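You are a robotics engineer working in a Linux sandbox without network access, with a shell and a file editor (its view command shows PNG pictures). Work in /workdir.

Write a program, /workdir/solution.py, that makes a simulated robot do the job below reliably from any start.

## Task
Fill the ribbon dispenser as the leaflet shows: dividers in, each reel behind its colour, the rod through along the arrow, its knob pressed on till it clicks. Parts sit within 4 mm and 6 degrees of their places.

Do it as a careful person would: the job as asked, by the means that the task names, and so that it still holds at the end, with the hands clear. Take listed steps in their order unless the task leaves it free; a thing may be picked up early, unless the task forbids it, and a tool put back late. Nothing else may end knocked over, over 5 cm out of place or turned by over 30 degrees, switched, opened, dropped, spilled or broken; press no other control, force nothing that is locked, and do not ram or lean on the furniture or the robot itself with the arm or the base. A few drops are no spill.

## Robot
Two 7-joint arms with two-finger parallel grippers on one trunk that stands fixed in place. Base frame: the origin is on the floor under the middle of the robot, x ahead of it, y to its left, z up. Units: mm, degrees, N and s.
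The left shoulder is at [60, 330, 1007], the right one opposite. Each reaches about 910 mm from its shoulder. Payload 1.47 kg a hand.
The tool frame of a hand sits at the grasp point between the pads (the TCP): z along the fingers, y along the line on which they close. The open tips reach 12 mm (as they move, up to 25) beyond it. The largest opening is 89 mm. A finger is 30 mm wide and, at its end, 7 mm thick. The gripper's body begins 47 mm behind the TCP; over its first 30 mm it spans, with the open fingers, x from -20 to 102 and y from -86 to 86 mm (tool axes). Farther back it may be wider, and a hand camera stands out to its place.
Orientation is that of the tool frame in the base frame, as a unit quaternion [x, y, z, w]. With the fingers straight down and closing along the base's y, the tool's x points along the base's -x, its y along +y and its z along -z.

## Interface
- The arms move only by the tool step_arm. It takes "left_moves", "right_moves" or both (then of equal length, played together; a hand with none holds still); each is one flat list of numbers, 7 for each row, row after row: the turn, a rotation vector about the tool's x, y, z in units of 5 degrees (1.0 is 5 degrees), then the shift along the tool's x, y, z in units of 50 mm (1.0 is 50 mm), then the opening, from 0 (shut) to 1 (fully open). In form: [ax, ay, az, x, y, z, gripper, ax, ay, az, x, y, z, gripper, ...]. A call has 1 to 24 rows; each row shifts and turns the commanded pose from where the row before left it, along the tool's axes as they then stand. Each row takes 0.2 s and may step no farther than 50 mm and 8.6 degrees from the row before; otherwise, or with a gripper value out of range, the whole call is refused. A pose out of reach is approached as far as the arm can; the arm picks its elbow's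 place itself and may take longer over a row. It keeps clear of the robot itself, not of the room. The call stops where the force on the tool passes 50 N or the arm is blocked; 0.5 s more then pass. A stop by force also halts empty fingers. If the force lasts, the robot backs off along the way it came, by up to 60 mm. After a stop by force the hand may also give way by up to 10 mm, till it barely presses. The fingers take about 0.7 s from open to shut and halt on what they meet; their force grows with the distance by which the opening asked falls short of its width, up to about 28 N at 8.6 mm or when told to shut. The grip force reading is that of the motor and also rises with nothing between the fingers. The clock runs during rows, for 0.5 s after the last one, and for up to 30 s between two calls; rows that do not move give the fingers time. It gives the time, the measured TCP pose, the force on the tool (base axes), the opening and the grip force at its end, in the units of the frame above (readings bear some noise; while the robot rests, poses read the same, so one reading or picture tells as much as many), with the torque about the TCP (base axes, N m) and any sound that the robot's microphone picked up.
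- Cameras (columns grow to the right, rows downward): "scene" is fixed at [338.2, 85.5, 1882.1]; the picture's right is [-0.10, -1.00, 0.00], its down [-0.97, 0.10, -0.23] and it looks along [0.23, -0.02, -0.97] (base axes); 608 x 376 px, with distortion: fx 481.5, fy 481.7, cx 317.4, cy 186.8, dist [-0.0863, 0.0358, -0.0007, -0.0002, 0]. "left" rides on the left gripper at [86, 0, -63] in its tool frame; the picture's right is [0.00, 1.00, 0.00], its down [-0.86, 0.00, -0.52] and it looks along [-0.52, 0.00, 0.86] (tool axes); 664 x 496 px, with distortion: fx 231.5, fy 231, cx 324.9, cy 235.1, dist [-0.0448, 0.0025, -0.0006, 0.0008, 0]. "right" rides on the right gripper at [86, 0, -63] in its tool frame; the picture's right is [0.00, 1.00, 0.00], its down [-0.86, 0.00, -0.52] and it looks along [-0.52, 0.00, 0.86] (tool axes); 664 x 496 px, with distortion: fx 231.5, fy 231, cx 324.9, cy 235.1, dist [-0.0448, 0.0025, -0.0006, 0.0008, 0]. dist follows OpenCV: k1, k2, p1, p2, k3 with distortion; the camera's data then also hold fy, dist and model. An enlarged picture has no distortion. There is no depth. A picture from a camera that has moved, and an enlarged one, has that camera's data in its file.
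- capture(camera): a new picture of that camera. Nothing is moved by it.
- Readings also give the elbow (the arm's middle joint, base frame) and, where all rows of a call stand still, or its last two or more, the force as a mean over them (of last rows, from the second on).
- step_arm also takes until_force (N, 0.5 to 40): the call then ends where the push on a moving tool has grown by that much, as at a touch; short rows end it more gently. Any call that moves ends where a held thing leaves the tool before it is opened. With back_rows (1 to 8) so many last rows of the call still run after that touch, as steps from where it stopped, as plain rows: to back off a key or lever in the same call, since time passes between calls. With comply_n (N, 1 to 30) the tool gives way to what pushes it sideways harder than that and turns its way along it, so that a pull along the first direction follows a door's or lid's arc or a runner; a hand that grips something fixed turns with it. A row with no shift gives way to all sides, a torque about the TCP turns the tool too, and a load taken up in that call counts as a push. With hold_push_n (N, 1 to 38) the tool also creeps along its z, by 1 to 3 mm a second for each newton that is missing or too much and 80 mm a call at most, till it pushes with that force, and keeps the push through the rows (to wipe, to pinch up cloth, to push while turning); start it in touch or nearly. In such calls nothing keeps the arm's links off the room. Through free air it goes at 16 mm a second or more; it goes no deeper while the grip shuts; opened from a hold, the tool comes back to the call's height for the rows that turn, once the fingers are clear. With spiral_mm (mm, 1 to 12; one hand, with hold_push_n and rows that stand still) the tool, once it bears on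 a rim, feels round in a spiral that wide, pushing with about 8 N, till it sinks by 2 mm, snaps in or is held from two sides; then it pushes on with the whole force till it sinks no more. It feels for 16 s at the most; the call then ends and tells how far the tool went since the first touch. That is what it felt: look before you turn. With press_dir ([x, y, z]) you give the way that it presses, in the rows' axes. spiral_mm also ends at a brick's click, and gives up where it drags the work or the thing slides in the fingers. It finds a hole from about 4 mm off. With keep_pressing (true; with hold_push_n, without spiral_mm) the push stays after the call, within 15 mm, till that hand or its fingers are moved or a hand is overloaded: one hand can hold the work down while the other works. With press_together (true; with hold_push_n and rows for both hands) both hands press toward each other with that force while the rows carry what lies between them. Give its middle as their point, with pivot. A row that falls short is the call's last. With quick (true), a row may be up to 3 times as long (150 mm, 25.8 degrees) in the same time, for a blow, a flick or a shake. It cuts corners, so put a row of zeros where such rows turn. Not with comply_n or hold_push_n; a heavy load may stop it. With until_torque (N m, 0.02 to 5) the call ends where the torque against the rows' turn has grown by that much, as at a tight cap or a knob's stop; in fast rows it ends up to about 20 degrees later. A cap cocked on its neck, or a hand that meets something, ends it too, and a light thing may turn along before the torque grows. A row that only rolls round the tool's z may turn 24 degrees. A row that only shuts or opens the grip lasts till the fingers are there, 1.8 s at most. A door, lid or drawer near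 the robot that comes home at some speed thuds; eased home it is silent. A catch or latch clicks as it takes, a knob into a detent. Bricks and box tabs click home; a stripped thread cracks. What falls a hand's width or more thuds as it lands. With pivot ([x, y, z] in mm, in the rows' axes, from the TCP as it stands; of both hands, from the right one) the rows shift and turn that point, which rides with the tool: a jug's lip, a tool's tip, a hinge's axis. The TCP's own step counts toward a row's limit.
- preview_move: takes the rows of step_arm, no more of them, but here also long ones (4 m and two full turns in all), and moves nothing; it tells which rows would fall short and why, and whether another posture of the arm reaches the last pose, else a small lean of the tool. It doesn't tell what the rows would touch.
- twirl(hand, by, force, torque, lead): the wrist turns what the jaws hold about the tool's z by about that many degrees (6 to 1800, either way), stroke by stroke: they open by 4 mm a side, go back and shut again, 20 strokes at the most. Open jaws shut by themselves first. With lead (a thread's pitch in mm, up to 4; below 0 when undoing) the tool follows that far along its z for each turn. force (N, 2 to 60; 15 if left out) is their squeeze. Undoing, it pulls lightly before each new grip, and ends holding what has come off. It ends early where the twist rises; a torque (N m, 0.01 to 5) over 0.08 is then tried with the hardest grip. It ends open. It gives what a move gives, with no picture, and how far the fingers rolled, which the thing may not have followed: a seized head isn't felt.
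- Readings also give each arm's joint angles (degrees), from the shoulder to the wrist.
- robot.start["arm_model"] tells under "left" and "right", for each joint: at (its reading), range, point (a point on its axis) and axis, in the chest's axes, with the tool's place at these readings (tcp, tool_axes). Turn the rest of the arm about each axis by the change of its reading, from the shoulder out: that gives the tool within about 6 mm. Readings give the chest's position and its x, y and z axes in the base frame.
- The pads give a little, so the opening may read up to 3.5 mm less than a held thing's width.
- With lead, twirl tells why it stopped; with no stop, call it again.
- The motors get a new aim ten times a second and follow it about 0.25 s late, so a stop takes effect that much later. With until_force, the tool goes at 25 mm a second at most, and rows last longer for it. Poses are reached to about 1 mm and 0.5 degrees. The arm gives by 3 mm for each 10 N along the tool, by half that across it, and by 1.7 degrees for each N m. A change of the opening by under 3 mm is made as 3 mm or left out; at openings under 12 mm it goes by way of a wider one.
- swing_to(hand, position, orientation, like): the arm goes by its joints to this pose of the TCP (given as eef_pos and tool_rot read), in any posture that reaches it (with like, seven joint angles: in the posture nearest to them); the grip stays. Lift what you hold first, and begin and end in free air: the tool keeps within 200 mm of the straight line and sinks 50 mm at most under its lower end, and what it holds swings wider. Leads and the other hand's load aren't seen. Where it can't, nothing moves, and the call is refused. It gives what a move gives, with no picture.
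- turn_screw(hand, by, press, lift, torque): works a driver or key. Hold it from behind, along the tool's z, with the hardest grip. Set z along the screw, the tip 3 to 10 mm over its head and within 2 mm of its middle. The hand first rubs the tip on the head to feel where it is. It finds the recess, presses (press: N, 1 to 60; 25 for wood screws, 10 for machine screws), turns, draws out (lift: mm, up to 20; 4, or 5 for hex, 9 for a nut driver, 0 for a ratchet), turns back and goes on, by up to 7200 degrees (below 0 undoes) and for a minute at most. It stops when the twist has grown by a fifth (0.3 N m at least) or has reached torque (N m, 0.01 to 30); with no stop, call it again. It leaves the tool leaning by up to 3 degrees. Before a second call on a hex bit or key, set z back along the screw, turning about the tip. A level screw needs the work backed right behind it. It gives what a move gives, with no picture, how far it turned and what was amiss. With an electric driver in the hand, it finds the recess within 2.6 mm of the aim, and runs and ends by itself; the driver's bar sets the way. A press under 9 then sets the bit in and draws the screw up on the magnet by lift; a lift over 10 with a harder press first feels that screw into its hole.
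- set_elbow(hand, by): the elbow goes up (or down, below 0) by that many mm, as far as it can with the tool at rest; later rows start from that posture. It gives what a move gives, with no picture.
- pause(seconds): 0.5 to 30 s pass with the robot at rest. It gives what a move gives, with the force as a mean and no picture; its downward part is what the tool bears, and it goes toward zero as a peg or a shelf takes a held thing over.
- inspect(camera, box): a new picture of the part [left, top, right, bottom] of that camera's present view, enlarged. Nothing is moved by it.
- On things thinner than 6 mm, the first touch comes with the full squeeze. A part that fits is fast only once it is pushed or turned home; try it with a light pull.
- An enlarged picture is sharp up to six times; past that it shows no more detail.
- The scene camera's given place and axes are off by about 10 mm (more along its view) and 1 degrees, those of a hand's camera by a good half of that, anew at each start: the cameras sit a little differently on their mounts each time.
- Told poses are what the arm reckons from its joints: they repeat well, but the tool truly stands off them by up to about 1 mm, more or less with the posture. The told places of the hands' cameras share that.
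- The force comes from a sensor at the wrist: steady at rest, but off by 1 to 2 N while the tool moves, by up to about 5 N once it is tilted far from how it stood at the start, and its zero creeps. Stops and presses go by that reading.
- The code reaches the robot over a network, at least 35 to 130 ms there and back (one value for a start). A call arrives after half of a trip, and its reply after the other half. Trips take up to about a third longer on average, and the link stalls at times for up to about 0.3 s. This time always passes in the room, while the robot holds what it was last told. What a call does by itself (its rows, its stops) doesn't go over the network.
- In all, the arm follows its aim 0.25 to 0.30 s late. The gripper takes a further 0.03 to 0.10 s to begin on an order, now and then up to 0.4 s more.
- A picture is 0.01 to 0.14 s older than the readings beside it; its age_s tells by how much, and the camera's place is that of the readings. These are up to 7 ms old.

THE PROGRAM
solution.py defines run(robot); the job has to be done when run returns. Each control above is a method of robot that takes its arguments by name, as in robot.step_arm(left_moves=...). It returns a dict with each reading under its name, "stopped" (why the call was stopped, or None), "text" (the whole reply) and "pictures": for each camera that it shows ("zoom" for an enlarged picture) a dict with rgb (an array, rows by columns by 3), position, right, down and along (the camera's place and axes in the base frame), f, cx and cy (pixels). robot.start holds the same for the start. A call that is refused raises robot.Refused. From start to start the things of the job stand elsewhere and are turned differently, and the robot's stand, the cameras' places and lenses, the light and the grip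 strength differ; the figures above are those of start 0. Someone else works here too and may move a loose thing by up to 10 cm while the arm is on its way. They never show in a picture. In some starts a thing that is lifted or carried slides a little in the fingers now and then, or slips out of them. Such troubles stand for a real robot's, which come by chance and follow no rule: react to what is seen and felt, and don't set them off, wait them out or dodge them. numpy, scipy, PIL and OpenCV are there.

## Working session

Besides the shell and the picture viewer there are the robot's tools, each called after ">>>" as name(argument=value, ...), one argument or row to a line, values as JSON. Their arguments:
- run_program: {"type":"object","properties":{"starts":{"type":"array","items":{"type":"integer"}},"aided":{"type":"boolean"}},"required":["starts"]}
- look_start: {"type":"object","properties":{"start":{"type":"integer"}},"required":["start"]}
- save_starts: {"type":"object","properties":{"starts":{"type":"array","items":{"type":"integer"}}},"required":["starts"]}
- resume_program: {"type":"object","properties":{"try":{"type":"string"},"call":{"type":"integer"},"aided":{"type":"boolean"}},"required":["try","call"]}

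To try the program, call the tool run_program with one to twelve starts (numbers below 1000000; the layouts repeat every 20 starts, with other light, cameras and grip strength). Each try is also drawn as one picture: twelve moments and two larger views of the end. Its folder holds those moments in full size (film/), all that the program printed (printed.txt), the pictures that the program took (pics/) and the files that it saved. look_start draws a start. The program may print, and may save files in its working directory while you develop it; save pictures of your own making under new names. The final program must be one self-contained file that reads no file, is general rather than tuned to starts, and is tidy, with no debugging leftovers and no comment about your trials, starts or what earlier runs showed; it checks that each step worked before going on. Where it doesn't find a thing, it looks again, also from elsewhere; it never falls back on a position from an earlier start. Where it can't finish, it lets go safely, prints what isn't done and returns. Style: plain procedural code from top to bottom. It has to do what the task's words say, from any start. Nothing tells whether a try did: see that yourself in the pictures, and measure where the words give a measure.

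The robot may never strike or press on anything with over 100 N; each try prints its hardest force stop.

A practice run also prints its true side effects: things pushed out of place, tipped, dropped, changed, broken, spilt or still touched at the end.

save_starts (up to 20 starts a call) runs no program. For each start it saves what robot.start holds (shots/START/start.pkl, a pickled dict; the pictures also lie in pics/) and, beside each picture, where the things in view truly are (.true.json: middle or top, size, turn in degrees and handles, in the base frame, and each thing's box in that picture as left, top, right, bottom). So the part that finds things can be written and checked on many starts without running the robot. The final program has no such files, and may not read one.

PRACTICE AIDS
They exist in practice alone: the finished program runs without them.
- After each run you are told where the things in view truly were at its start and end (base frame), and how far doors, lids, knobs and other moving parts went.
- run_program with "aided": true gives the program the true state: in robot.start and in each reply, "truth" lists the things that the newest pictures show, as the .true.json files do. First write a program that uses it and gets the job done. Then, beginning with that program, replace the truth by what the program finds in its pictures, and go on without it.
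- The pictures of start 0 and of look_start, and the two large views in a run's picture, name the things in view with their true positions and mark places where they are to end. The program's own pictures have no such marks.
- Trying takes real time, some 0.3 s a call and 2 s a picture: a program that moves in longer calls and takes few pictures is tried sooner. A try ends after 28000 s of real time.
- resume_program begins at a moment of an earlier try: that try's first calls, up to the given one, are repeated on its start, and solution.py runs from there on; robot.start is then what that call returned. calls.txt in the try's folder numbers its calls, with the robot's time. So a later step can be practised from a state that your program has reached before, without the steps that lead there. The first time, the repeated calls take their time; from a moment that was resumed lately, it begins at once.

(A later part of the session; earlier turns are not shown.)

>>> run_program(
  starts=[0,1,2,3,4,5,6,7,8,9,10,11],
  aided=true,
)

```text
start 0: the program ran to its end; ended at 101 s after 56 calls; force stops 0; side effects: none; picture: runs/007_start0/film.png
truly, at the start (base frame, mm): dispenser frame middle [581.0, -10.0, 768.0], turned 153.0 degrees; ribbon divider middle [687.0, 426.0, 768.0], turned -90.0 degrees; ribbon divider middle [687.0, 378.0, 768.0], turned -90.0 degrees; ribbon divider middle [687.0, 330.0, 768.0], turned -90.0 degrees; ribbon divider middle [687.0, 282.0, 768.0], turned -90.0 degrees; ribbon divider middle [687.0, 234.0, 768.0], turned -90.0 degrees; blue satin reel middle [670.0, -260.0, 771.0], turned -180.0 degrees; yellow satin reel middle [560.0, -335.0, 771.0], turned -180.0 degrees; red satin reel middle [560.0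, -185.0, 771.0], turned -180.0 degrees; green satin reel middle [670.0, -185.0, 771.0], turned -180.0 degrees; purple satin reel middle [670.0, -335.0, 771.0], turned -180.0 degrees; orange satin reel middle [560.0, -260.0, 771.0], turned -180.0 degrees; ribbon rod middle [594.0, 330.0, 763.0], turned 0.0 degrees; rod end knob middle [535.0, 290.0, 762.0], turned -82.0 degrees
truly, at the end (base frame, mm): dispenser frame middle [581.0, -10.0, 768.0], turned 153.0 degrees; ribbon divider middle [687.0, 426.0, 768.0], turned -90.0 degrees; ribbon divider middle [687.0, 378.0, 768.0], turned -90.0 degrees; ribbon divider middle [687.0, 330.0, 768.0], turned -90.0 degrees; ribbon divider middle [687.0, 282.0, 768.0], turned -90.0 degrees; ribbon divider middle [687.0, 234.0, 768.0], turned -90.0 degrees; blue satin reel middle [670.0, -260.0, 771.0], turned -180.0 degrees; yellow satin reel middle [560.0, -335.0, 771.0], turned -180.0 degrees; red satin reel middle [560.0, -185.0, 771.0], turned -180.0 degrees; green satin reel middle [670.0, -185.0, 771.0], turned -180.0 degrees; purple satin reel middle [670.0, -335.0, 771.0], turned -180.0 degrees; orange satin reel middle [560.0, -260.0, 771.0], turned -180.0 degrees; ribbon rod middle [594.0, 330.0, 763.0], turned 0.0 degrees; rod end knob middle [535.0, 290.0, 762.0], turned -82.0 degrees; ribbon dispenser leaflet middle [885.0, 0.0, 873.0], turned -90.0 degrees; white reel tray middle [630.0, -260.0, 746.0], turned -90.0 degrees
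.1, -24.2, 15.2, 134.9, 1.4, 44.0, 12.5]
left to [ 499.5  230.8 1050.5] err [0. 0. 0.] [-0.02  0.    0.11] w 13.4 None [-2.1, -24.2, 15.2, 134.9, 1.4, 44.0, 12.5]
left to [ 499.5  230.8 1050.5] err [0. 0. 0.] [ 0.02 -0.   -0.11] w 88.3 None [-2.1, -24.2, 15.2, 134.9, 1.4, 44.0, 12.5]
right to [ 499.3 -229.8 1049.2] err [ 0.   0.  -0.1] [0. 0. 0.] w 89.0 None [14.0, -22.9, 1.2, 134.5, -8.7, 44.8, 20.2]
right to [ 499.3 -229.8 1049.1] err [0.  0.2 0.1] [-0.01  0.    0.58] w 44.5 None [14.2, -23.0, 1.0, 134.6, -8.6, 44.7, 19.6]
right to [ 499.3 -229.6 1049.2] err [0. 0. 0.] [0. 0. 0.] w 13.4 None [14.2, -23.0, 1.0, 134.6, -8.6, 44.7, 19.6]
right to [ 499.3 -229.6 1049.2] err [0. 0. 0.] [0. 0. 0.] w 88.3 None [14.2, -23.0, 1.0, 134.6, -8.6, 44.7, 19.6]
right to [ 330. -380. 1080.] err [-0.5  0.7 -0.6] [ 0.14 -0.07 -0.09] w 88.3 None [6.8, -65.4, -12.6, 151.6, -11.8, 68.1, 1.1]
left to [606.7 320.  949.3] err [ 0.2  0.6 -0.4] [0.11 0.12 0.03] w 88.3 None [-7.9, 0.7, 8.9, 130.6, -2.1, 20.9, 2.8]
left to [548.6 -10.  921.5] err [-0.   0.2 -0.3] [0.11 0.12 0.03] w 88.3 None [18.2, 15.4, 21.8, 113.9, -40.8, 36.0, 68.5]
left to [581.  -40.2 922. ] err [-0.2 -0.7  0.2] [ 0.05 -0.08  0.  ] w 88.3 None [4.0, 41.0, 44.2, 78.2, -25.3, 68.3, -41.4]
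left to [581.   20.2 922. ] err [-0.6  0.1 -0.1] [ 0.02 -0.    0.08] w 88.3 None [24.9, 31.1, 9.8, 81.9, -9.8, 70.4, 127.1]
left to [597.7 -10.  924. ] err [0.4 0.3 0.1] [-0.24  0.13  0.09] w 88.3 None [13.9, 30.5, 25.5, 87.8, -21.7, 57.6, 46.1]
left to [ 568.1   -9.7 1004.1] err [0.4 0.2 0.6] [0. 0. 0.] w 88.3 None [13.7, 22.3, 27.4, 86.4, -17.6, 66.5, 44.8]
left to [ 330.  380. 1080.] err [ 0.  -0.5 -0.1] [ 0.31 -0.07  0.19] w 88.3 None [-2.5, -63.9, -7.3, 151.7, -4.1, 66.9, -6.4]
right to [ 584.3 -260.   954.5] err [-0.6 -0.2 -0.2] [-0.17 -0.02  0.19] w 88.3 None [13.0, -3.2, -5.0, 133.8, -10.6, 21.9, 16.6]
right to [548.6 -10.  921.5] err [0.7 0.5 1.4] [ 0.22 -0.13  0.06] w 88.3 None [28.3, 12.1, 8.6, 117.5, -35.3, 32.0, 63.7]
right to [581.  -40.2 922. ] err [ 0.5 -0.  -0.5] [ 0.22  0.24 -0.09] w 88.3 None [29.7, 28.8, 1.0, 85.1, -4.9, 68.8, 122.6]
right to [581.   20.2 922. ] err [-0.3 -0.2  0.2] [-0.22 -0.23 -0.25] w 88.3 None [9.0, 34.5, 32.0, 82.8, -15.2, 64.7, -47.7]
right to [597.7 -10.  924. ] err [ 0.3 -0.6  0.1] [-0.01  0.02  0.11] w 88.3 None [21.9, 26.4, 12.7, 91.8, -13.5, 54.5, 39.9]
right to [ 568.   -10.6 1004.1] err [ 0.2  0.5 -0.5] [-0.01 -0.11  0.11] w 88.3 None [22.4, 18.3, 14.0, 90.4, -11.2, 64.0, 39.4]

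start 1: the program ran to its end; ended at 79 s after 54 calls; force stops 0; side effects: none; picture: runs/007_start1/film.png
truly, at the start (base frame, mm): dispenser frame middle [464.0, 3.0, 768.0], turned -168.0 degrees; ribbon divider middle [537.0, 326.0, 768.0], turned -90.0 degrees; ribbon divider middle [537.0, 278.0, 768.0], turned -90.0 degrees; ribbon divider middle [537.0, 230.0, 768.0], turned -90.0 degrees; ribbon divider middle [537.0, 182.0, 768.0], turned -90.0 degrees; ribbon divider middle [537.0, 134.0, 768.0], turned -90.0 degrees; blue satin reel middle [507.0, -342.0, 771.0], turned 178.0 degrees; yellow satin reel middle [394.0, -413.0, 771.0], turned 178.0 degrees; red satin reel middle [399.0, -263.0, 771.0], turned 178.0 degrees; green satin reel middle [509.0, -267.0, 771.0], turned 178.0 degrees; purple satin reel middle [504.0, -417.0, 771.0], turned 178.0 degrees; orange satin reel middle [397.0, -338.0, 771.0], turned 178.0 degrees; ribbon rod middle [444.0, 230.0, 763.0], turned 0.0 degrees; rod end knob middle [385.0, 190.0, 762.0], turned -82.0 degrees; pink parts tray middle [485.0, 230.0, 752.0], turned -90.0 degrees; white reel tray middle [467.0, -341.0, 746.0], turned -92.0 degrees
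truly, at the end (base frame, mm): dispenser frame middle [464.0, 3.0, 768.0], turned -168.0 degrees; ribbon divider middle [537.0, 326.0, 768.0], turned -90.0 degrees; ribbon divider middle [537.0, 278.0, 768.0], turned -90.0 degrees; ribbon divider middle [537.0, 230.0, 768.0], turned -90.0 degrees; ribbon divider middle [537.0, 182.0, 768.0], turned -90.0 degrees; ribbon divider middle [537.0, 134.0, 768.0], turned -90.0 degrees; blue satin reel middle [507.0, -342.0, 771.0], turned 178.0 degrees; yellow satin reel middle [394.0, -413.0, 771.0], turned 178.0 degrees; red satin reel middle [399.0, -263.0, 771.0], turned 178.0 degrees; green satin reel middle [509.0, -267.0, 771.0], turned 178.0 degrees; purple satin reel middle [504.0, -417.0, 771.0], turned 178.0 degrees; orange satin reel middle [397.0, -338.0, 771.0], turned 178.0 degrees; ribbon rod middle [444.0, 230.0, 763.0], turned 0.0 degrees; rod end knob middle [385.0, 190.0, 762.0], turned -82.0 degrees; pink parts tray middle [485.0, 230.0, 752.0], turned -90.0 degrees; ribbon dispenser leaflet middle [762.0, -87.0, 873.0], turned -91.0 degrees
, 134.4, -2.2, 44.4, 15.2]
left to [ 500.1  229.  1049.6] err [0. 0. 0.] [0. 0. 0.] w 13.7 None [2.7, -23.3, 11.3, 134.4, -2.2, 44.4, 15.2]
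left to [ 500.1  229.  1049.6] err [0. 0. 0.] [0. 0. 0.] w 88.9 None [2.7, -23.3, 11.3, 134.4, -2.2, 44.4, 15.2]
right to [ 500.1 -230.1 1049.7] err [ 0.  -0.1  0. ] [0. 0. 0.] w 88.9 None [38.7, -24.7, -20.7, 134.2, -22.1, 46.7, 29.8]
right to [ 500.1 -230.2 1049.7] err [0.  0.1 0. ] [0. 0. 0.] w 44.5 None [38.7, -24.7, -20.7, 134.2, -22.1, 46.7, 29.8]
right to [ 500.1 -230.1 1049.7] err [ 0.  -0.1  0. ] [0. 0. 0.] w 13.7 None [38.7, -24.7, -20.7, 134.2, -22.1, 46.7, 29.8]
right to [ 500.1 -230.2 1049.7] err [ 0.   0.  -0.1] [0. 0. 0.] w 88.5 None [38.7, -24.7, -20.8, 134.2, -22.1, 46.7, 29.8]
right to [ 330. -380. 1080.] err [-1.1  1.5  1.1] [ 0.05  0.04 -0.22] w 88.5 None [26.1, -70.3, -21.2, 150.0, -27.0, 74.5, 16.1]
left to [456.7 220.  949.3] err [-0.1  0.3 -0.1] [0.   0.09 0.  ] w 88.9 None [2.7, -26.7, 15.7, 155.4, -3.8, 23.9, 21.5]
left to [431.6   3.  921.5] err [-0.2 -0.2  0.4] [-0.22 -0.35 -0.06] w 88.9 None [-11.9, -4.6, 58.0, 134.8, -32.2, 31.5, 71.9]
left to [464.  -27.2 922. ] err [0.9 0.5 0.1] [-0.11  0.08  0.08] w 88.9 None [-4.3, 19.3, 49.0, 108.5, -12.9, 55.8, -40.2]
left to [464.   33.2 922. ] err [-0.3 -0.2  0.1] [ 0.27 -0.07 -0.25] w 88.9 None [16.0, 11.7, 23.7, 110.6, -10.0, 62.3, 134.1]
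left to [480.7   3.  924. ] err [-0.1  0.2 -0.3] [0.   0.24 0.  ] w 88.9 None [7.0, 11.2, 34.7, 114.9, -16.8, 49.6, 51.1]
left to [ 450.6    3.2 1003.7] err [ 0.1 -0.1  0.4] [-0.01 -0.    0.11] w 88.9 None [6.6, 1.0, 36.3, 111.9, -8.4, 60.3, 46.6]
left to [ 330.  380. 1080.] err [0.  0.2 0. ] [-0.22  0.18 -0.05] w 88.9 None [-0.4, -63.8, -8.8, 151.4, -5.6, 67.3, -5.1]
right to [ 421.  -340.   954.5] err [-0.5 -0.8 -0.2] [-0.31  0.34 -0.19] w 88.5 None [27.9, -45.5, -32.5, 161.8, -39.8, 35.6, 26.5]
right to [431.6   3.  921.5] err [-0.5  0.7  0.9] [ 0.22 -0.24  0.06] w 88.5 None [42.4, -1.5, 4.9, 133.2, -38.0, 34.1, 76.6]
right to [464.  -27.2 922. ] err [ 0.4 -0.7  0.1] [-0.02  0.17  0.24] w 88.5 None [38.0, 11.5, 0.3, 109.7, -4.4, 62.1, 130.4]
right to [464.   33.2 922. ] err [ 0.2  0.1 -0.1] [ 0.11 -0.24 -0.09] w 88.5 None [27.1, 14.2, 14.6, 108.3, 0.2, 54.4, -48.8]
right to [480.7   3.  924. ] err [-0.1  0.2 -0.1] [-0.12  0.13  0.1 ] w 88.5 None [36.0, 9.9, 4.8, 114.3, -9.7, 48.7, 46.5]
right to [ 450.6    3.2 1003.9] err [ 0.  -0.4 -0.1] [0.11 0.   0.01] w 88.5 None [36.9, 1.6, 6.3, 111.1, -8.0, 60.3, 46.6]

start 2: the program ran to its end; ended at 82 s after 54 calls; force stops 0; side effects: none; picture: runs/007_start2/film.png
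truly, at the start (base frame, mm): dispenser frame middle [521.0, 53.0, 768.0], turned -1.0 degrees; ribbon divider middle [587.0, 426.0, 768.0], turned -90.0 degrees; ribbon divider middle [587.0, 378.0, 768.0], turned -90.0 degrees; ribbon divider middle [587.0, 330.0, 768.0], turned -90.0 degrees; ribbon divider middle [587.0, 282.0, 768.0], turned -90.0 degrees; ribbon divider middle [587.0, 234.0, 768.0], turned -90.0 degrees; blue satin reel middle [557.0, -260.0, 771.0], turned -180.0 degrees; yellow satin reel middle [447.0, -335.0, 771.0], turned -180.0 degrees; red satin reel middle [447.0, -185.0, 771.0], turned -180.0 degrees; green satin reel middle [557.0, -185.0, 771.0], turned -180.0 degrees; purple satin reel middle [557.0, -335.0, 771.0], turned -180.0 degrees; orange satin reel middle [447.0, -260.0, 771.0], turned -180.0 degrees; ribbon rod middle [494.0, 330.0, 763.0], turned 0.0 degrees; rod end knob middle [435.0, 290.0, 762.0], turned -82.0 degrees; white reel tray middle [517.0, -260.0, 746.0], turned -90.0 degrees; pink parts tray middle [535.0, 330.0, 752.0], turned -90.0 degrees
truly, at the end (base frame, mm): dispenser frame middle [521.0, 53.0, 768.0], turned -1.0 degrees; ribbon divider middle [587.0, 426.0, 768.0], turned -90.0 degrees; ribbon divider middle [587.0, 378.0, 768.0], turned -90.0 degrees; ribbon divider middle [587.0, 330.0, 768.0], turned -90.0 degrees; ribbon divider middle [587.0, 282.0, 768.0], turned -90.0 degrees; ribbon divider middle [587.0, 234.0, 768.0], turned -90.0 degrees; blue satin reel middle [557.0, -260.0, 771.0], turned -180.0 degrees; yellow satin reel middle [447.0, -335.0, 771.0], turned -180.0 degrees; red satin reel middle [447.0, -185.0, 771.0], turned -180.0 degrees; green satin reel middle [557.0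, -185.0, 771.0], turned -180.0 degrees; purple satin reel middle [557.0, -335.0, 771.0], turned -180.0 degrees; orange satin reel middle [447.0, -260.0, 771.0], turned -180.0 degrees; ribbon rod middle [494.0, 330.0, 763.0], turned 0.0 degrees; rod end knob middle [435.0, 290.0, 762.0], turned -82.0 degrees; ribbon dispenser leaflet middle [829.0, 74.0, 873.0], turned -95.0 degrees; pink parts tray middle [535.0, 330.0, 752.0], turned -90.0 degrees
 None [-1.2, -23.7, 14.6, 134.5, 0.1, 44.1, 13.2]
left to [ 500.4  230.  1050. ] err [ 0.   0.  -0.1] [0. 0. 0.] w 13.3 None [-1.2, -23.7, 14.6, 134.5, 0.1, 44.1, 13.2]
left to [ 500.4  230.  1049.9] err [0. 0. 0.] [0. 0. 0.] w 88.7 None [-1.2, -23.7, 14.6, 134.5, 0.1, 44.1, 13.2]
right to [ 500.3 -229.4 1050.5] err [0. 0. 0.] [0. 0. 0.] w 88.7 None [-7.5, -24.8, 20.1, 134.8, 4.4, 43.9, 10.1]
right to [ 500.3 -229.4 1050.5] err [0. 0. 0.] [0. 0. 0.] w 44.0 None [-7.5, -24.8, 20.1, 134.8, 4.4, 43.9, 10.1]
right to [ 500.3 -229.4 1050.5] err [0. 0. 0.] [0. 0. 0.] w 13.3 None [-7.5, -24.8, 20.1, 134.8, 4.4, 43.9, 10.1]
right to [ 500.3 -229.4 1050.5] err [0. 0. 0.] [0. 0. 0.] w 88.7 None [-7.5, -24.8, 20.1, 134.8, 4.4, 43.9, 10.1]
right to [ 330. -380. 1080.] err [-0.5  0.8  0.5] [0.  0.4 0. ] w 88.7 None [-9.8, -62.9, -3.2, 151.3, 2.2, 67.4, -12.2]
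left to [506.7 320.  949.3] err [-0.3  0.1 -0.1] [-0.   -0.02  0.  ] w 88.7 None [-2.9, -18.6, 4.5, 150.3, 1.7, 20.3, 0.3]
left to [488.6  53.  921.5] err [-0.  -0.5  1.1] [ 0.11 -0.02  0.03] w 88.7 None [-10.9, -1.2, 47.1, 133.7, -33.8, 28.3, 63.7]
left to [521.   22.8 922. ] err [ 1.   0.4 -0.5] [-0.27 -0.08  0.  ] w 88.7 None [-9.3, 22.7, 47.1, 104.3, -14.6, 57.4, -47.3]
left to [521.   83.2 922. ] err [-0.3 -0.3  0.3] [ 0.02  0.17 -0.07] w 88.7 None [10.0, 15.3, 21.9, 106.0, -11.1, 62.9, 126.7]
left to [537.7  53.  924. ] err [ 0.4  0.6 -0.6] [ 0.12 -0.1  -0.1 ] w 88.7 None [2.9, 14.1, 31.0, 111.4, -16.9, 49.1, 42.8]
left to [ 508.1   53.6 1003.4] err [-0.3 -0.3  0.8] [-0.01 -0.    0.11] w 88.7 None [2.1, 3.9, 32.7, 109.3, -9.2, 59.4, 38.7]
left to [ 330.  380. 1080.] err [-0.8 -0.3 -0.5] [-0.22  0.04 -0.05] w 88.7 None [-5.8, -63.5, -5.7, 151.8, -1.1, 67.0, -9.2]
right to [ 471.3 -260.   954.5] err [0.1 0.  0.2] [ 0.03 -0.24 -0.11] w 88.7 None [-7.2, -26.9, 19.5, 154.7, 7.1, 23.2, 6.8]
right to [488.6  53.  921.5] err [ 0.8 -0.9 -1.4] [-0.08  0.23 -0.14] w 88.7 None [-7.6, 22.8, 60.5, 114.4, -58.0, 49.1, 85.9]
right to [521.   22.8 922. ] err [-0.1 -0.4  0.6] [ 0.06 -0.07  0.25] w 88.7 None [2.9, 34.0, 47.5, 88.4, -29.2, 73.2, 145.5]
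right to [521.   83.2 922. ] err [ 0.   0.5 -0.5] [-0.3  -0.15 -0.25] w 88.7 None [-6.7, 55.1, 75.1, 83.2, -51.6, 77.4, -20.9]
right to [537.7  53.  924. ] err [ 0.  -0.5  0.3] [-0.02  0.24  0.23] w 88.7 None [-5.3, 39.5, 61.4, 92.0, -45.9, 66.4, 66.4]
right to [ 507.7   52.5 1004.3] err [-0.2  0.2 -0.3] [-0.01 -0.11  0.11] w 88.7 None [-9.1, 32.7, 68.9, 90.1, -40.0, 74.3, 64.8]

start 3: the program ran to its end; ended at 82 s after 54 calls; force stops 0; side effects: none; picture: runs/007_start3/film.png
truly, at the start (base frame, mm): dispenser frame middle [538.0, -88.0, 768.0], turned 14.0 degrees; ribbon divider middle [637.0, 276.0, 768.0], turned -90.0 degrees; ribbon divider middle [637.0, 228.0, 768.0], turned -90.0 degrees; ribbon divider middle [637.0, 180.0, 768.0], turned -90.0 degrees; ribbon divider middle [637.0, 132.0, 768.0], turned -90.0 degrees; ribbon divider middle [637.0, 84.0, 768.0], turned -90.0 degrees; blue satin reel middle [620.0, -410.0, 771.0], turned -180.0 degrees; yellow satin reel middle [510.0, -485.0, 771.0], turned -180.0 degrees; red satin reel middle [510.0, -335.0, 771.0], turned -180.0 degrees; green satin reel middle [620.0, -335.0, 771.0], turned -180.0 degrees; purple satin reel middle [620.0, -485.0, 771.0], turned -180.0 degrees; orange satin reel middle [510.0, -410.0, 771.0], turned -180.0 degrees; ribbon rod middle [544.0, 180.0, 763.0], turned 0.0 degrees; rod end knob middle [485.0, 140.0, 762.0], turned -82.0 degrees; pink parts tray middle [585.0, 180.0, 752.0], turned -90.0 degrees; white reel tray middle [580.0, -410.0, 746.0], turned -90.0 degrees
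truly, at the end (base frame, mm): dispenser frame middle [538.0, -88.0, 768.0], turned 14.0 degrees; ribbon divider middle [637.0, 276.0, 768.0], turned -90.0 degrees; ribbon divider middle [637.0, 228.0, 768.0], turned -90.0 degrees; ribbon divider middle [637.0, 180.0, 768.0], turned -90.0 degrees; ribbon divider middle [637.0, 132.0, 768.0], turned -90.0 degrees; ribbon divider middle [637.0, 84.0, 768.0], turned -90.0 degrees; blue satin reel middle [620.0, -410.0, 771.0], turned -180.0 degrees; yellow satin reel middle [510.0, -485.0, 771.0], turned -180.0 degrees; red satin reel middle [510.0, -335.0, 771.0], turned -180.0 degrees; green satin reel middle [620.0, -335.0, 771.0], turned -180.0 degrees; purple satin reel middle [620.0, -485.0, 771.0], turned -180.0 degrees; orange satin reel middle [510.0, -410.0, 771.0], turned -180.0 degrees; ribbon rod middle [544.0, 180.0, 763.0], turned 0.0 degrees; rod end knob middle [485.0, 140.0, 762.0], turned -82.0 degrees; pink parts tray middle [585.0, 180.0, 752.0], turned -90.0 degrees; ribbon dispenser leaflet middle [868.0, -187.0, 873.0], turned -93.0 degrees
20.9, 134.7, 4.7, 44.0, 9.8]
left to [ 500.5  229.4 1049.5] err [0. 0. 0.] [0. 0. 0.] w 13.2 None [-8.3, -24.8, 20.9, 134.7, 4.7, 44.0, 9.8]
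left to [ 500.5  229.4 1049.5] err [0. 0. 0.] [0. 0. 0.] w 88.8 None [-8.3, -24.7, 20.9, 134.7, 4.7, 44.0, 9.8]
right to [ 500.5 -229.8 1050.2] err [0. 0. 0.] [ 0.02  0.   -0.11] w 88.8 None [-17.3, -26.6, 28.6, 134.6, 10.9, 44.5, 5.4]
right to [ 500.5 -229.8 1050.2] err [0. 0. 0.] [-0.02 -0.    0.11] w 44.4 None [-17.3, -26.6, 28.6, 134.6, 10.9, 44.5, 5.4]
right to [ 500.5 -229.8 1050.2] err [0. 0. 0.] [0. 0. 0.] w 13.6 None [-17.3, -26.6, 28.6, 134.6, 10.9, 44.5, 5.4]
right to [ 500.5 -229.8 1050.2] err [0. 0. 0.] [0. 0. 0.] w 88.8 None [-17.3, -26.6, 28.6, 134.6, 10.9, 44.5, 5.4]
right to [ 330. -380. 1080.] err [0.1 0.6 0.4] [-0.09  0.18 -0.14] w 88.8 None [-16.9, -62.7, 1.0, 151.3, 8.1, 67.7, -17.7]
left to [556.7 170.  949.3] err [-0.3  0.   0.3] [ 0.17 -0.13  0.28] w 88.8 None [-15.8, -4.1, 35.0, 134.0, -17.7, 23.9, 34.6]
left to [505.6 -88.  921.5] err [-0.3  0.2  0.8] [ 0.08 -0.02  0.14] w 88.8 None [10.7, 24.3, 43.5, 106.0, -53.2, 48.9, 83.0]
left to [ 538.  -118.2  922. ] err [ 0.   0.5 -0.5] [-0.19  0.32 -0.1 ] w 88.8 None [6.4, 51.9, 60.2, 71.7, -41.2, 75.3, -27.4]
left to [538.  -57.8 922. ] err [-0.7 -0.2 -0.1] [ 0.11 -0.24 -0.09] w 88.8 None [20.6, 36.5, 28.8, 77.0, -21.3, 74.7, 141.3]
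left to [554.7 -88.  924. ] err [0.5 0.3 0.2] [-0.13 -0.1   0.22] w 88.8 None [11.0, 38.9, 44.1, 81.9, -36.9, 65.0, 61.7]
left to [ 525.2  -87.7 1004.2] err [-0.5 -0.7  0.2] [ 0.01  0.11 -0.11] w 88.8 None [10.9, 31.3, 46.6, 79.7, -31.4, 73.3, 60.0]
left to [ 330.  380. 1080.] err [1.3 0.7 0.1] [-0.2   0.18 -0.16] w 88.8 None [-12.1, -62.4, -2.1, 151.3, 4.2, 67.0, -14.4]
right to [ 534.3 -410.   954.5] err [ 0.3 -0.1 -0.4] [-0.   -0.02  0.  ] w 88.8 None [-12.2, -11.8, 2.1, 142.7, 13.7, 22.1, -21.5]
right to [505.6 -88.  921.5] err [ 0.5 -0.1  0.3] [ 0.03 -0.02 -0.11] w 88.8 None [-24.1, -3.4, 54.8, 136.0, -28.6, 24.4, 55.4]
right to [ 538.  -118.2  922. ] err [-0.2 -0.   0. ] [ 0.06 -0.08  0.08] w 88.8 None [-16.1, 19.5, 46.9, 106.1, -20.6, 64.2, 129.0]
right to [538.  -57.8 922. ] err [0.5 0.  0.4] [-0.3   0.   -0.08] w 88.8 None [-32.9, 44.1, 78.4, 102.3, -42.7, 69.2, -33.2]
right to [554.7 -88.  924. ] err [-0.7  0.1 -0.1] [0.11 0.13 0.01] w 88.8 None [-29.5, 23.6, 63.7, 110.9, -32.9, 53.6, 49.3]
right to [ 524.   -87.9 1003.9] err [ 0.3  0.  -0.1] [0. 0. 0.] w 88.8 None [-44.3, 10.7, 78.1, 109.9, -18.1, 60.6, 40.7]

start 4: the program ran to its end; ended at 100 s after 56 calls; force stops 0; side effects: none; picture: runs/007_start4/film.png
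truly, at the start (base frame, mm): dispenser frame middle [541.0, 82.0, 768.0], turned -20.0 degrees; ribbon divider middle [636.0, 470.0, 768.0], turned -93.0 degrees; ribbon divider middle [634.0, 422.0, 768.0], turned -93.0 degrees; ribbon divider middle [631.0, 374.0, 768.0], turned -93.0 degrees; ribbon divider middle [629.0, 326.0, 768.0], turned -93.0 degrees; ribbon divider middle [626.0, 278.0, 768.0], turned -93.0 degrees; blue satin reel middle [611.0, -196.0, 771.0], turned 180.0 degrees; yellow satin reel middle [500.0, -270.0, 771.0], turned 180.0 degrees; red satin reel middle [502.0, -120.0, 771.0], turned 180.0 degrees; green satin reel middle [612.0, -121.0, 771.0], turned 180.0 degrees; purple satin reel middle [610.0, -271.0, 771.0], turned 180.0 degrees; orange satin reel middle [501.0, -195.0, 771.0], turned 180.0 degrees; ribbon rod middle [539.0, 379.0, 763.0], turned -3.0 degrees; rod end knob middle [477.0, 342.0, 762.0], turned -85.0 degrees; white reel tray middle [571.0, -195.0, 746.0], turned -90.0 degrees
truly, at the end (base frame, mm): dispenser frame middle [541.0, 82.0, 768.0], turned -20.0 degrees; ribbon divider middle [636.0, 470.0, 768.0], turned -93.0 degrees; ribbon divider middle [634.0, 422.0, 768.0], turned -93.0 degrees; ribbon divider middle [631.0, 374.0, 768.0], turned -93.0 degrees; ribbon divider middle [629.0, 326.0, 768.0], turned -93.0 degrees; ribbon divider middle [626.0, 278.0, 768.0], turned -93.0 degrees; blue satin reel middle [611.0, -196.0, 771.0], turned 180.0 degrees; yellow satin reel middle [500.0, -270.0, 771.0], turned 180.0 degrees; red satin reel middle [502.0, -120.0, 771.0], turned 180.0 degrees; green satin reel middle [612.0, -121.0, 771.0], turned 180.0 degrees; purple satin reel middle [610.0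, -271.0, 771.0], turned 180.0 degrees; orange satin reel middle [501.0, -195.0, 771.0], turned 180.0 degrees; ribbon rod middle [539.0, 379.0, 763.0], turned -3.0 degrees; rod end knob middle [477.0, 342.0, 762.0], turned -85.0 degrees; ribbon dispenser leaflet middle [841.0, 21.0, 873.0], turned -89.0 degrees; white reel tray middle [571.0, -195.0, 746.0], turned -90.0 degrees
 44.5 None [30.3, -23.8, -13.3, 134.5, -17.8, 45.5, 26.9]
left to [ 500.2  230.2 1049.8] err [0. 0. 0.] [0. 0. 0.] w 13.3 None [30.3, -23.8, -13.3, 134.5, -17.8, 45.5, 26.9]
left to [ 500.2  230.2 1049.8] err [ 0.   0.  -0.1] [0. 0. 0.] w 88.9 None [30.3, -23.7, -13.3, 134.5, -17.8, 45.5, 26.9]
right to [ 500.3 -229.9 1050.3] err [0. 0. 0.] [0. 0. 0.] w 88.9 None [13.3, -23.0, 1.7, 134.5, -8.2, 44.5, 19.8]
right to [ 500.3 -229.9 1050.3] err [0. 0. 0.] [0. 0. 0.] w 44.8 None [13.3, -23.0, 1.7, 134.5, -8.2, 44.5, 19.8]
right to [ 500.3 -229.9 1050.3] err [0. 0. 0.] [0. 0. 0.] w 13.7 None [13.3, -23.0, 1.7, 134.5, -8.2, 44.5, 19.8]
right to [ 500.3 -229.9 1050.3] err [0. 0. 0.] [0. 0. 0.] w 88.9 None [13.3, -23.0, 1.7, 134.5, -8.2, 44.5, 19.8]
right to [ 330. -380. 1080.] err [-0.1  0.2 -0.7] [ 0.02  0.18 -0.11] w 88.9 None [7.3, -65.0, -12.8, 151.3, -12.2, 68.3, 1.4]
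left to [550.4 366.6 949.3] err [-0.6  0.6 -0.7] [-0.19  0.46  0.31] w 88.9 None [30.5, -11.5, -35.9, 141.4, -10.5, 20.8, 2.8]
left to [508.6  82.  921.5] err [-1.3 -0.6 -0.4] [0.   0.09 0.  ] w 88.9 None [33.0, -0.9, -1.5, 134.4, -33.7, 26.2, 59.4]
left to [541.   51.8 922. ] err [ 0.2 -0.4  0.1] [-0.03 -0.18 -0.48] w 88.9 None [30.6, 16.8, -2.3, 103.8, 5.9, 57.1, -65.2]
left to [541.  112.2 922. ] err [-0.6  0.4  0.5] [-0.06 -0.1   0.4 ] w 88.9 None [45.9, 15.7, -21.9, 105.6, 1.5, 61.7, 114.4]
left to [557.7  82.  924. ] err [-0.3  0.1 -0.8] [0.33 0.24 0.14] w 88.9 None [39.8, 13.1, -12.6, 110.9, -2.6, 47.8, 29.4]
left to [ 527.4   82.1 1003.2] err [0.3 0.2 0.5] [-0.11 -0.   -0.01] w 88.9 None [41.1, 3.8, -11.6, 108.8, -5.0, 59.1, 32.0]
left to [ 330.  380. 1080.] err [ 0.5  0.5 -1.4] [-0.04 -0.41 -0.36] w 88.9 None [24.2, -70.2, -21.3, 150.7, -26.1, 73.0, 14.0]
right to [ 525.3 -195.5  954.5] err [-0.4 -0.1  0.1] [0.22 0.23 0.06] w 88.9 None [9.0, -11.1, 8.4, 141.3, -16.0, 23.8, 30.9]
right to [508.6  82.  921.5] err [-0.4 -0.6 -0.6] [-0.03 -0.13  0.11] w 88.9 None [25.0, 19.6, 25.2, 107.9, -44.6, 42.9, 77.9]
right to [541.   51.8 922. ] err [ 0.1  0.6 -0.3] [-0.27 -0.08 -0.08] w 88.9 None [29.2, 34.2, 15.2, 77.5, -13.0, 73.1, 136.4]
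right to [541.  112.2 922. ] err [-0.2 -0.4  0.4] [0.11 0.08 0.08] w 88.9 None [10.9, 45.4, 48.0, 73.6, -30.4, 70.8, -32.5]
right to [557.7  82.  924. ] err [0.1 0.2 0.5] [-0.  -0.1  0. ] w 88.9 None [20.0, 34.0, 29.3, 83.2, -26.4, 61.2, 55.8]
right to [ 527.8   82.2 1004.5] err [ 0.2  0.2 -0.5] [0. 0. 0.] w 88.9 None [20.3, 26.7, 31.2, 81.1, -22.3, 70.0, 54.6]

start 5: the program ran to its end; ended at 88 s after 55 calls; force stops 0; side effects: none; picture: runs/007_start5/film.png
truly, at the start (base frame, mm): dispenser frame middle [461.0, -109.0, 768.0], turned -173.0 degrees; ribbon divider middle [537.0, 276.0, 768.0], turned -90.0 degrees; ribbon divider middle [537.0, 228.0, 768.0], turned -90.0 degrees; ribbon divider middle [537.0, 180.0, 768.0], turned -90.0 degrees; ribbon divider middle [537.0, 132.0, 768.0], turned -90.0 degrees; ribbon divider middle [537.0, 84.0, 768.0], turned -90.0 degrees; blue satin reel middle [510.0, -401.0, 771.0], turned 176.0 degrees; yellow satin reel middle [395.0, -468.0, 771.0], turned 176.0 degrees; red satin reel middle [405.0, -318.0, 771.0], turned 176.0 degrees; green satin reel middle [515.0, -326.0, 771.0], turned 176.0 degrees; purple satin reel middle [505.0, -475.0, 771.0], turned 176.0 degrees; orange satin reel middle [400.0, -393.0, 771.0], turned 176.0 degrees; ribbon rod middle [444.0, 180.0, 763.0], turned 0.0 degrees; rod end knob middle [385.0, 140.0, 762.0], turned -82.0 degrees; pink parts tray middle [485.0, 180.0, 752.0], turned -90.0 degrees; ribbon dispenser leaflet middle [763.0, -103.0, 873.0], turned -87.0 degrees
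truly, at the end (base frame, mm): dispenser frame middle [461.0, -109.0, 768.0], turned -173.0 degrees; ribbon divider middle [537.0, 276.0, 768.0], turned -90.0 degrees; ribbon divider middle [537.0, 228.0, 768.0], turned -90.0 degrees; ribbon divider middle [537.0, 180.0, 768.0], turned -90.0 degrees; ribbon divider middle [537.0, 132.0, 768.0], turned -90.0 degrees; ribbon divider middle [537.0, 84.0, 768.0], turned -90.0 degrees; blue satin reel middle [510.0, -401.0, 771.0], turned 176.0 degrees; yellow satin reel middle [395.0, -468.0, 771.0], turned 176.0 degrees; red satin reel middle [405.0, -318.0, 771.0], turned 176.0 degrees; green satin reel middle [515.0, -326.0, 771.0], turned 176.0 degrees; purple satin reel middle [505.0, -475.0, 771.0], turned 176.0 degrees; orange satin reel middle [400.0, -393.0, 771.0], turned 176.0 degrees; ribbon rod middle [444.0, 180.0, 763.0], turned 0.0 degrees; rod end knob middle [385.0, 140.0, 762.0], turned -82.0 degrees; pink parts tray middle [485.0, 180.0, 752.0], turned -90.0 degrees; ribbon dispenser leaflet middle [763.0, -103.0, 873.0], turned -87.0 degrees
 10.4]
left to [ 500.5  229.8 1049.7] err [0. 0. 0.] [0. 0. 0.] w 88.9 None [-7.3, -24.5, 20.0, 134.7, 3.8, 44.0, 10.4]
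right to [ 500.4 -229.4 1050.3] err [0. 0. 0.] [0. 0. 0.] w 88.9 None [-8.8, -24.7, 21.3, 134.4, 4.9, 44.4, 9.6]
right to [ 500.4 -229.4 1050.3] err [-0.2 -0.3 -0.1] [ 0.25 -0.47 -0.06] w 44.4 None [-8.7, -25.0, 21.1, 134.8, 5.3, 43.9, 9.5]
right to [ 500.2 -229.7 1050.2] err [0. 0. 0.] [0. 0. 0.] w 13.6 None [-8.7, -25.0, 21.1, 134.8, 5.3, 43.9, 9.5]
right to [ 500.2 -229.7 1050.2] err [0. 0. 0.] [0. 0. 0.] w 88.5 None [-8.7, -25.0, 21.1, 134.8, 5.3, 43.9, 9.5]
right to [ 330. -380. 1080.] err [-0.1  0.3  1.3] [-0.07  0.29  0.34] w 88.5 None [-10.6, -62.6, -2.8, 151.1, 2.9, 67.4, -13.2]
left to [456.7 170.  949.3] err [-0.8 -1.5  0.3] [-0.31  0.12  0.28] w 88.9 None [-5.9, -25.2, 32.2, 151.6, 2.8, 24.8, 24.8]
left to [ 428.6 -109.   921.5] err [0.1 0.4 0.1] [ 0.03 -0.13 -0.11] w 88.9 None [-66.9, -24.7, 118.3, 116.2, -2.8, 35.4, 58.8]
left to [ 461.  -139.2  922. ] err [-0.2  0.3  0.1] [0.06 0.25 0.07] w 88.9 None [-109.7, -30.7, 151.7, 87.3, 19.8, 63.0, -52.8]
left to [461.  -78.8 922. ] err [ 0.3 -0.4 -0.6] [ 0.02 -0.16 -0.09] w 88.9 None [-86.5, -42.2, 115.7, 89.3, 34.3, 75.5, 114.7]
left to [ 477.7 -109.   924. ] err [-0.8  0.3  0.8] [-0.1  -0.21 -0.12] w 88.9 None [-90.3, -32.6, 129.3, 95.1, 21.0, 57.0, 34.7]
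left to [ 446.9 -108.7 1004.8] err [ 0.7  0.4 -0.1] [0. 0. 0.] w 88.9 None [-83.9, -24.8, 124.8, 92.0, 14.3, 66.3, 39.8]
left to [ 330.  380. 1080.] err [  59.5 -266.6  -41.2] [ 0.04  7.51 -0.7 ] w 88.9 stopped in row 8 (left hand): the arm was blocked (forearm on something outside); the commanded pose is now the measured one [-89.1, 38.3, 139.8, 133.3, -40.3, 71.0, 65.9]
right to [ 424.3 -396.8  954.5] err [-0.2  0.7 -0.7] [0.06 0.12 0.25] w 88.5 None [-6.9, -37.3, -5.7, 162.3, 5.4, 27.6, -16.8]
right to [ 428.6 -109.   921.5] err [ 1.2  0.4 -0.4] [0.11 0.12 0.03] w 88.5 None [-10.2, -23.4, 47.0, 151.4, 0.9, 22.2, 36.9]
right to [ 461.  -139.2  922. ] err [ 0.4 -1.   0.8] [-0.11 -0.08 -0.08] w 88.5 None [-60.5, -7.3, 86.0, 124.6, 3.1, 58.0, 113.8]
right to [461.  -78.8 922. ] err [ 0.2  0.3 -0.5] [-0.3   0.01 -0.24] w 88.5 None [-27.7, 3.7, 58.9, 123.2, 1.1, 52.5, -59.3]
right to [ 477.7 -109.   924. ] err [ 0.1 -0.5 -0. ] [ 0.44 -0.21  0.27] w 88.5 None [-38.6, -6.7, 67.1, 130.1, 2.3, 43.4, 27.1]
right to [ 447.8 -109.5 1004. ] err [-0.5  0.9  0. ] [-0.12 -0.    0.1 ] w 88.5 None [-28.3, -22.4, 53.8, 126.1, 16.4, 58.8, 17.1]

start 6: the program ran to its end; ended at 90 s after 55 calls; force stops 0; side effects: none; picture: runs/007_start6/film.png
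truly, at the start (base frame, mm): dispenser frame middle [566.0, -27.0, 768.0], turned 117.0 degrees; ribbon divider middle [637.0, 376.0, 768.0], turned -90.0 degrees; ribbon divider middle [637.0, 328.0, 768.0], turned -90.0 degrees; ribbon divider middle [637.0, 280.0, 768.0], turned -90.0 degrees; ribbon divider middle [637.0, 232.0, 768.0], turned -90.0 degrees; ribbon divider middle [637.0, 184.0, 768.0], turned -90.0 degrees; blue satin reel middle [620.0, -310.0, 771.0], turned -180.0 degrees; yellow satin reel middle [510.0, -385.0, 771.0], turned -180.0 degrees; red satin reel middle [510.0, -235.0, 771.0], turned -180.0 degrees; green satin reel middle [620.0, -235.0, 771.0], turned -180.0 degrees; purple satin reel middle [620.0, -385.0, 771.0], turned -180.0 degrees; orange satin reel middle [510.0, -310.0, 771.0], turned -180.0 degrees; ribbon rod middle [544.0, 280.0, 763.0], turned 0.0 degrees; rod end knob middle [485.0, 240.0, 762.0], turned -82.0 degrees; pink parts tray middle [585.0, 280.0, 752.0], turned -90.0 degrees; white reel tray middle [580.0, -310.0, 746.0], turned -90.0 degrees
truly, at the end (base frame, mm): dispenser frame middle [566.0, -27.0, 768.0], turned 117.0 degrees; ribbon divider middle [637.0, 376.0, 768.0], turned -90.0 degrees; ribbon divider middle [637.0, 328.0, 768.0], turned -90.0 degrees; ribbon divider middle [637.0, 280.0, 768.0], turned -90.0 degrees; ribbon divider middle [637.0, 232.0, 768.0], turned -90.0 degrees; ribbon divider middle [637.0, 184.0, 768.0], turned -90.0 degrees; blue satin reel middle [620.0, -310.0, 771.0], turned -180.0 degrees; yellow satin reel middle [510.0, -385.0, 771.0], turned -180.0 degrees; red satin reel middle [510.0, -235.0, 771.0], turned -180.0 degrees; green satin reel middle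 [620.0, -235.0, 771.0], turned -180.0 degrees; purple satin reel middle [620.0, -385.0, 771.0], turned -180.0 degrees; orange satin reel middle [510.0, -310.0, 771.0], turned -180.0 degrees; ribbon rod middle [544.0, 280.0, 763.0], turned 0.0 degrees; rod end knob middle [485.0, 240.0, 762.0], turned -82.0 degrees; ribbon dispenser leaflet middle [876.0, -84.0, 873.0], turned -84.0 degrees; white reel tray middle [580.0, -310.0, 746.0], turned -90.0 degrees
0.  -0.1] [0. 0. 0.] w 44.0 None [2.8, -23.4, 10.9, 134.6, -1.9, 44.3, 14.9]
left to [ 500.   230.4 1049.3] err [0. 0. 0.] [0. 0. 0.] w 13.2 None [2.8, -23.4, 10.9, 134.6, -1.9, 44.3, 14.9]
left to [ 500.   230.4 1049.3] err [0. 0. 0.] [0. 0. 0.] w 88.8 None [2.8, -23.4, 10.9, 134.6, -1.9, 44.3, 14.9]
right to [ 499.7 -230.8 1049.8] err [0. 0. 0.] [0. 0. 0.] w 88.8 None [13.0, -22.9, 1.9, 134.4, -7.8, 44.9, 19.7]
right to [ 499.7 -230.8 1049.8] err [0. 0. 0.] [0. 0. 0.] w 44.0 None [13.0, -22.9, 1.9, 134.4, -7.8, 44.9, 19.7]
right to [ 499.7 -230.8 1049.8] err [0. 0. 0.] [0. 0. 0.] w 13.2 None [13.0, -22.9, 1.9, 134.4, -7.8, 44.9, 19.7]
right to [ 499.7 -230.8 1049.8] err [0. 0. 0.] [0. 0. 0.] w 88.8 None [13.0, -22.9, 1.9, 134.4, -7.8, 44.9, 19.7]
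right to [ 330. -380. 1080.] err [0.3 0.1 0.4] [-0.16 -0.07  0.2 ] w 88.8 None [7.0, -65.1, -12.6, 151.3, -12.0, 68.1, 0.8]
left to [556.7 270.  949.3] err [ 0.4  1.1 -0. ] [ 0.14 -0.13 -0.08] w 88.8 None [-1.5, -7.8, 8.6, 139.9, -7.0, 20.2, 13.1]
left to [533.6 -27.  921.5] err [ 0.4 -0.1 -0. ] [-0.14  0.12  0.08] w 88.8 None [15.6, 15.9, 27.4, 113.5, -43.3, 38.0, 72.4]
left to [566.  -57.2 922. ] err [-0.1 -0.7 -0.1] [ 0.22 -0.08  0.08] w 88.8 None [4.3, 41.6, 46.7, 78.9, -27.5, 68.5, -38.0]
left to [566.    3.2 922. ] err [-0.1  0.2  0. ] [ 0.02  0.01 -0.24] w 88.8 None [23.3, 30.9, 14.7, 82.6, -12.3, 70.7, 130.4]
left to [582.7 -27.  924. ] err [0.6 0.  0.1] [-0.25 -0.1   0.21] w 88.8 None [14.6, 30.3, 27.4, 88.7, -23.2, 57.7, 49.4]
left to [ 553.3  -27.  1004.1] err [-0.7 -0.3  0.4] [0. 0. 0.] w 88.8 None [14.4, 22.1, 29.3, 87.2, -18.7, 66.6, 48.0]
left to [ 330.  380. 1080.] err [ 0.8 -0.2  1.3] [ 0.39  0.04 -0.15] w 88.8 None [-2.7, -63.3, -7.1, 151.3, -3.9, 67.1, -6.8]
right to [ 534.3 -310.   954.5] err [-0.1 -0.3 -0.5] [-0.19  0.12 -0.17] w 88.8 None [13.3, -13.6, -11.1, 144.4, -10.0, 21.3, 10.3]
right to [533.6 -27.  921.5] err [-1.2  0.7  1.1] [ 0.36 -0.02 -0.03] w 88.8 None [21.5, 8.2, 14.8, 122.9, -36.6, 30.8, 64.5]
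right to [566.  -57.2 922. ] err [ 0.8 -0.3  0.3] [ 0.14 -0.3   0.58] w 88.8 None [23.9, 24.2, 7.3, 92.1, -8.1, 66.3, 123.6]
right to [566.    3.2 922. ] err [0.  0.5 0.5] [-0.3   0.18 -0.4 ] w 88.8 None [3.7, 31.1, 36.2, 89.2, -15.6, 63.0, -47.3]
right to [582.7 -27.  924. ] err [ 0.3 -0.6 -0.5] [0.11 0.02 0.01] w 88.8 None [16.7, 22.6, 17.4, 98.1, -15.0, 52.6, 40.7]
right to [ 553.   -27.6 1003.5] err [-0.9  0.3 -0.3] [0. 0. 0.] w 88.8 None [16.7, 13.9, 18.9, 96.7, -11.4, 62.2, 39.4]

start 7: the program ran to its end; ended at 84 s after 49 calls; force stops 0; side effects: none; picture: runs/007_start7/film.png
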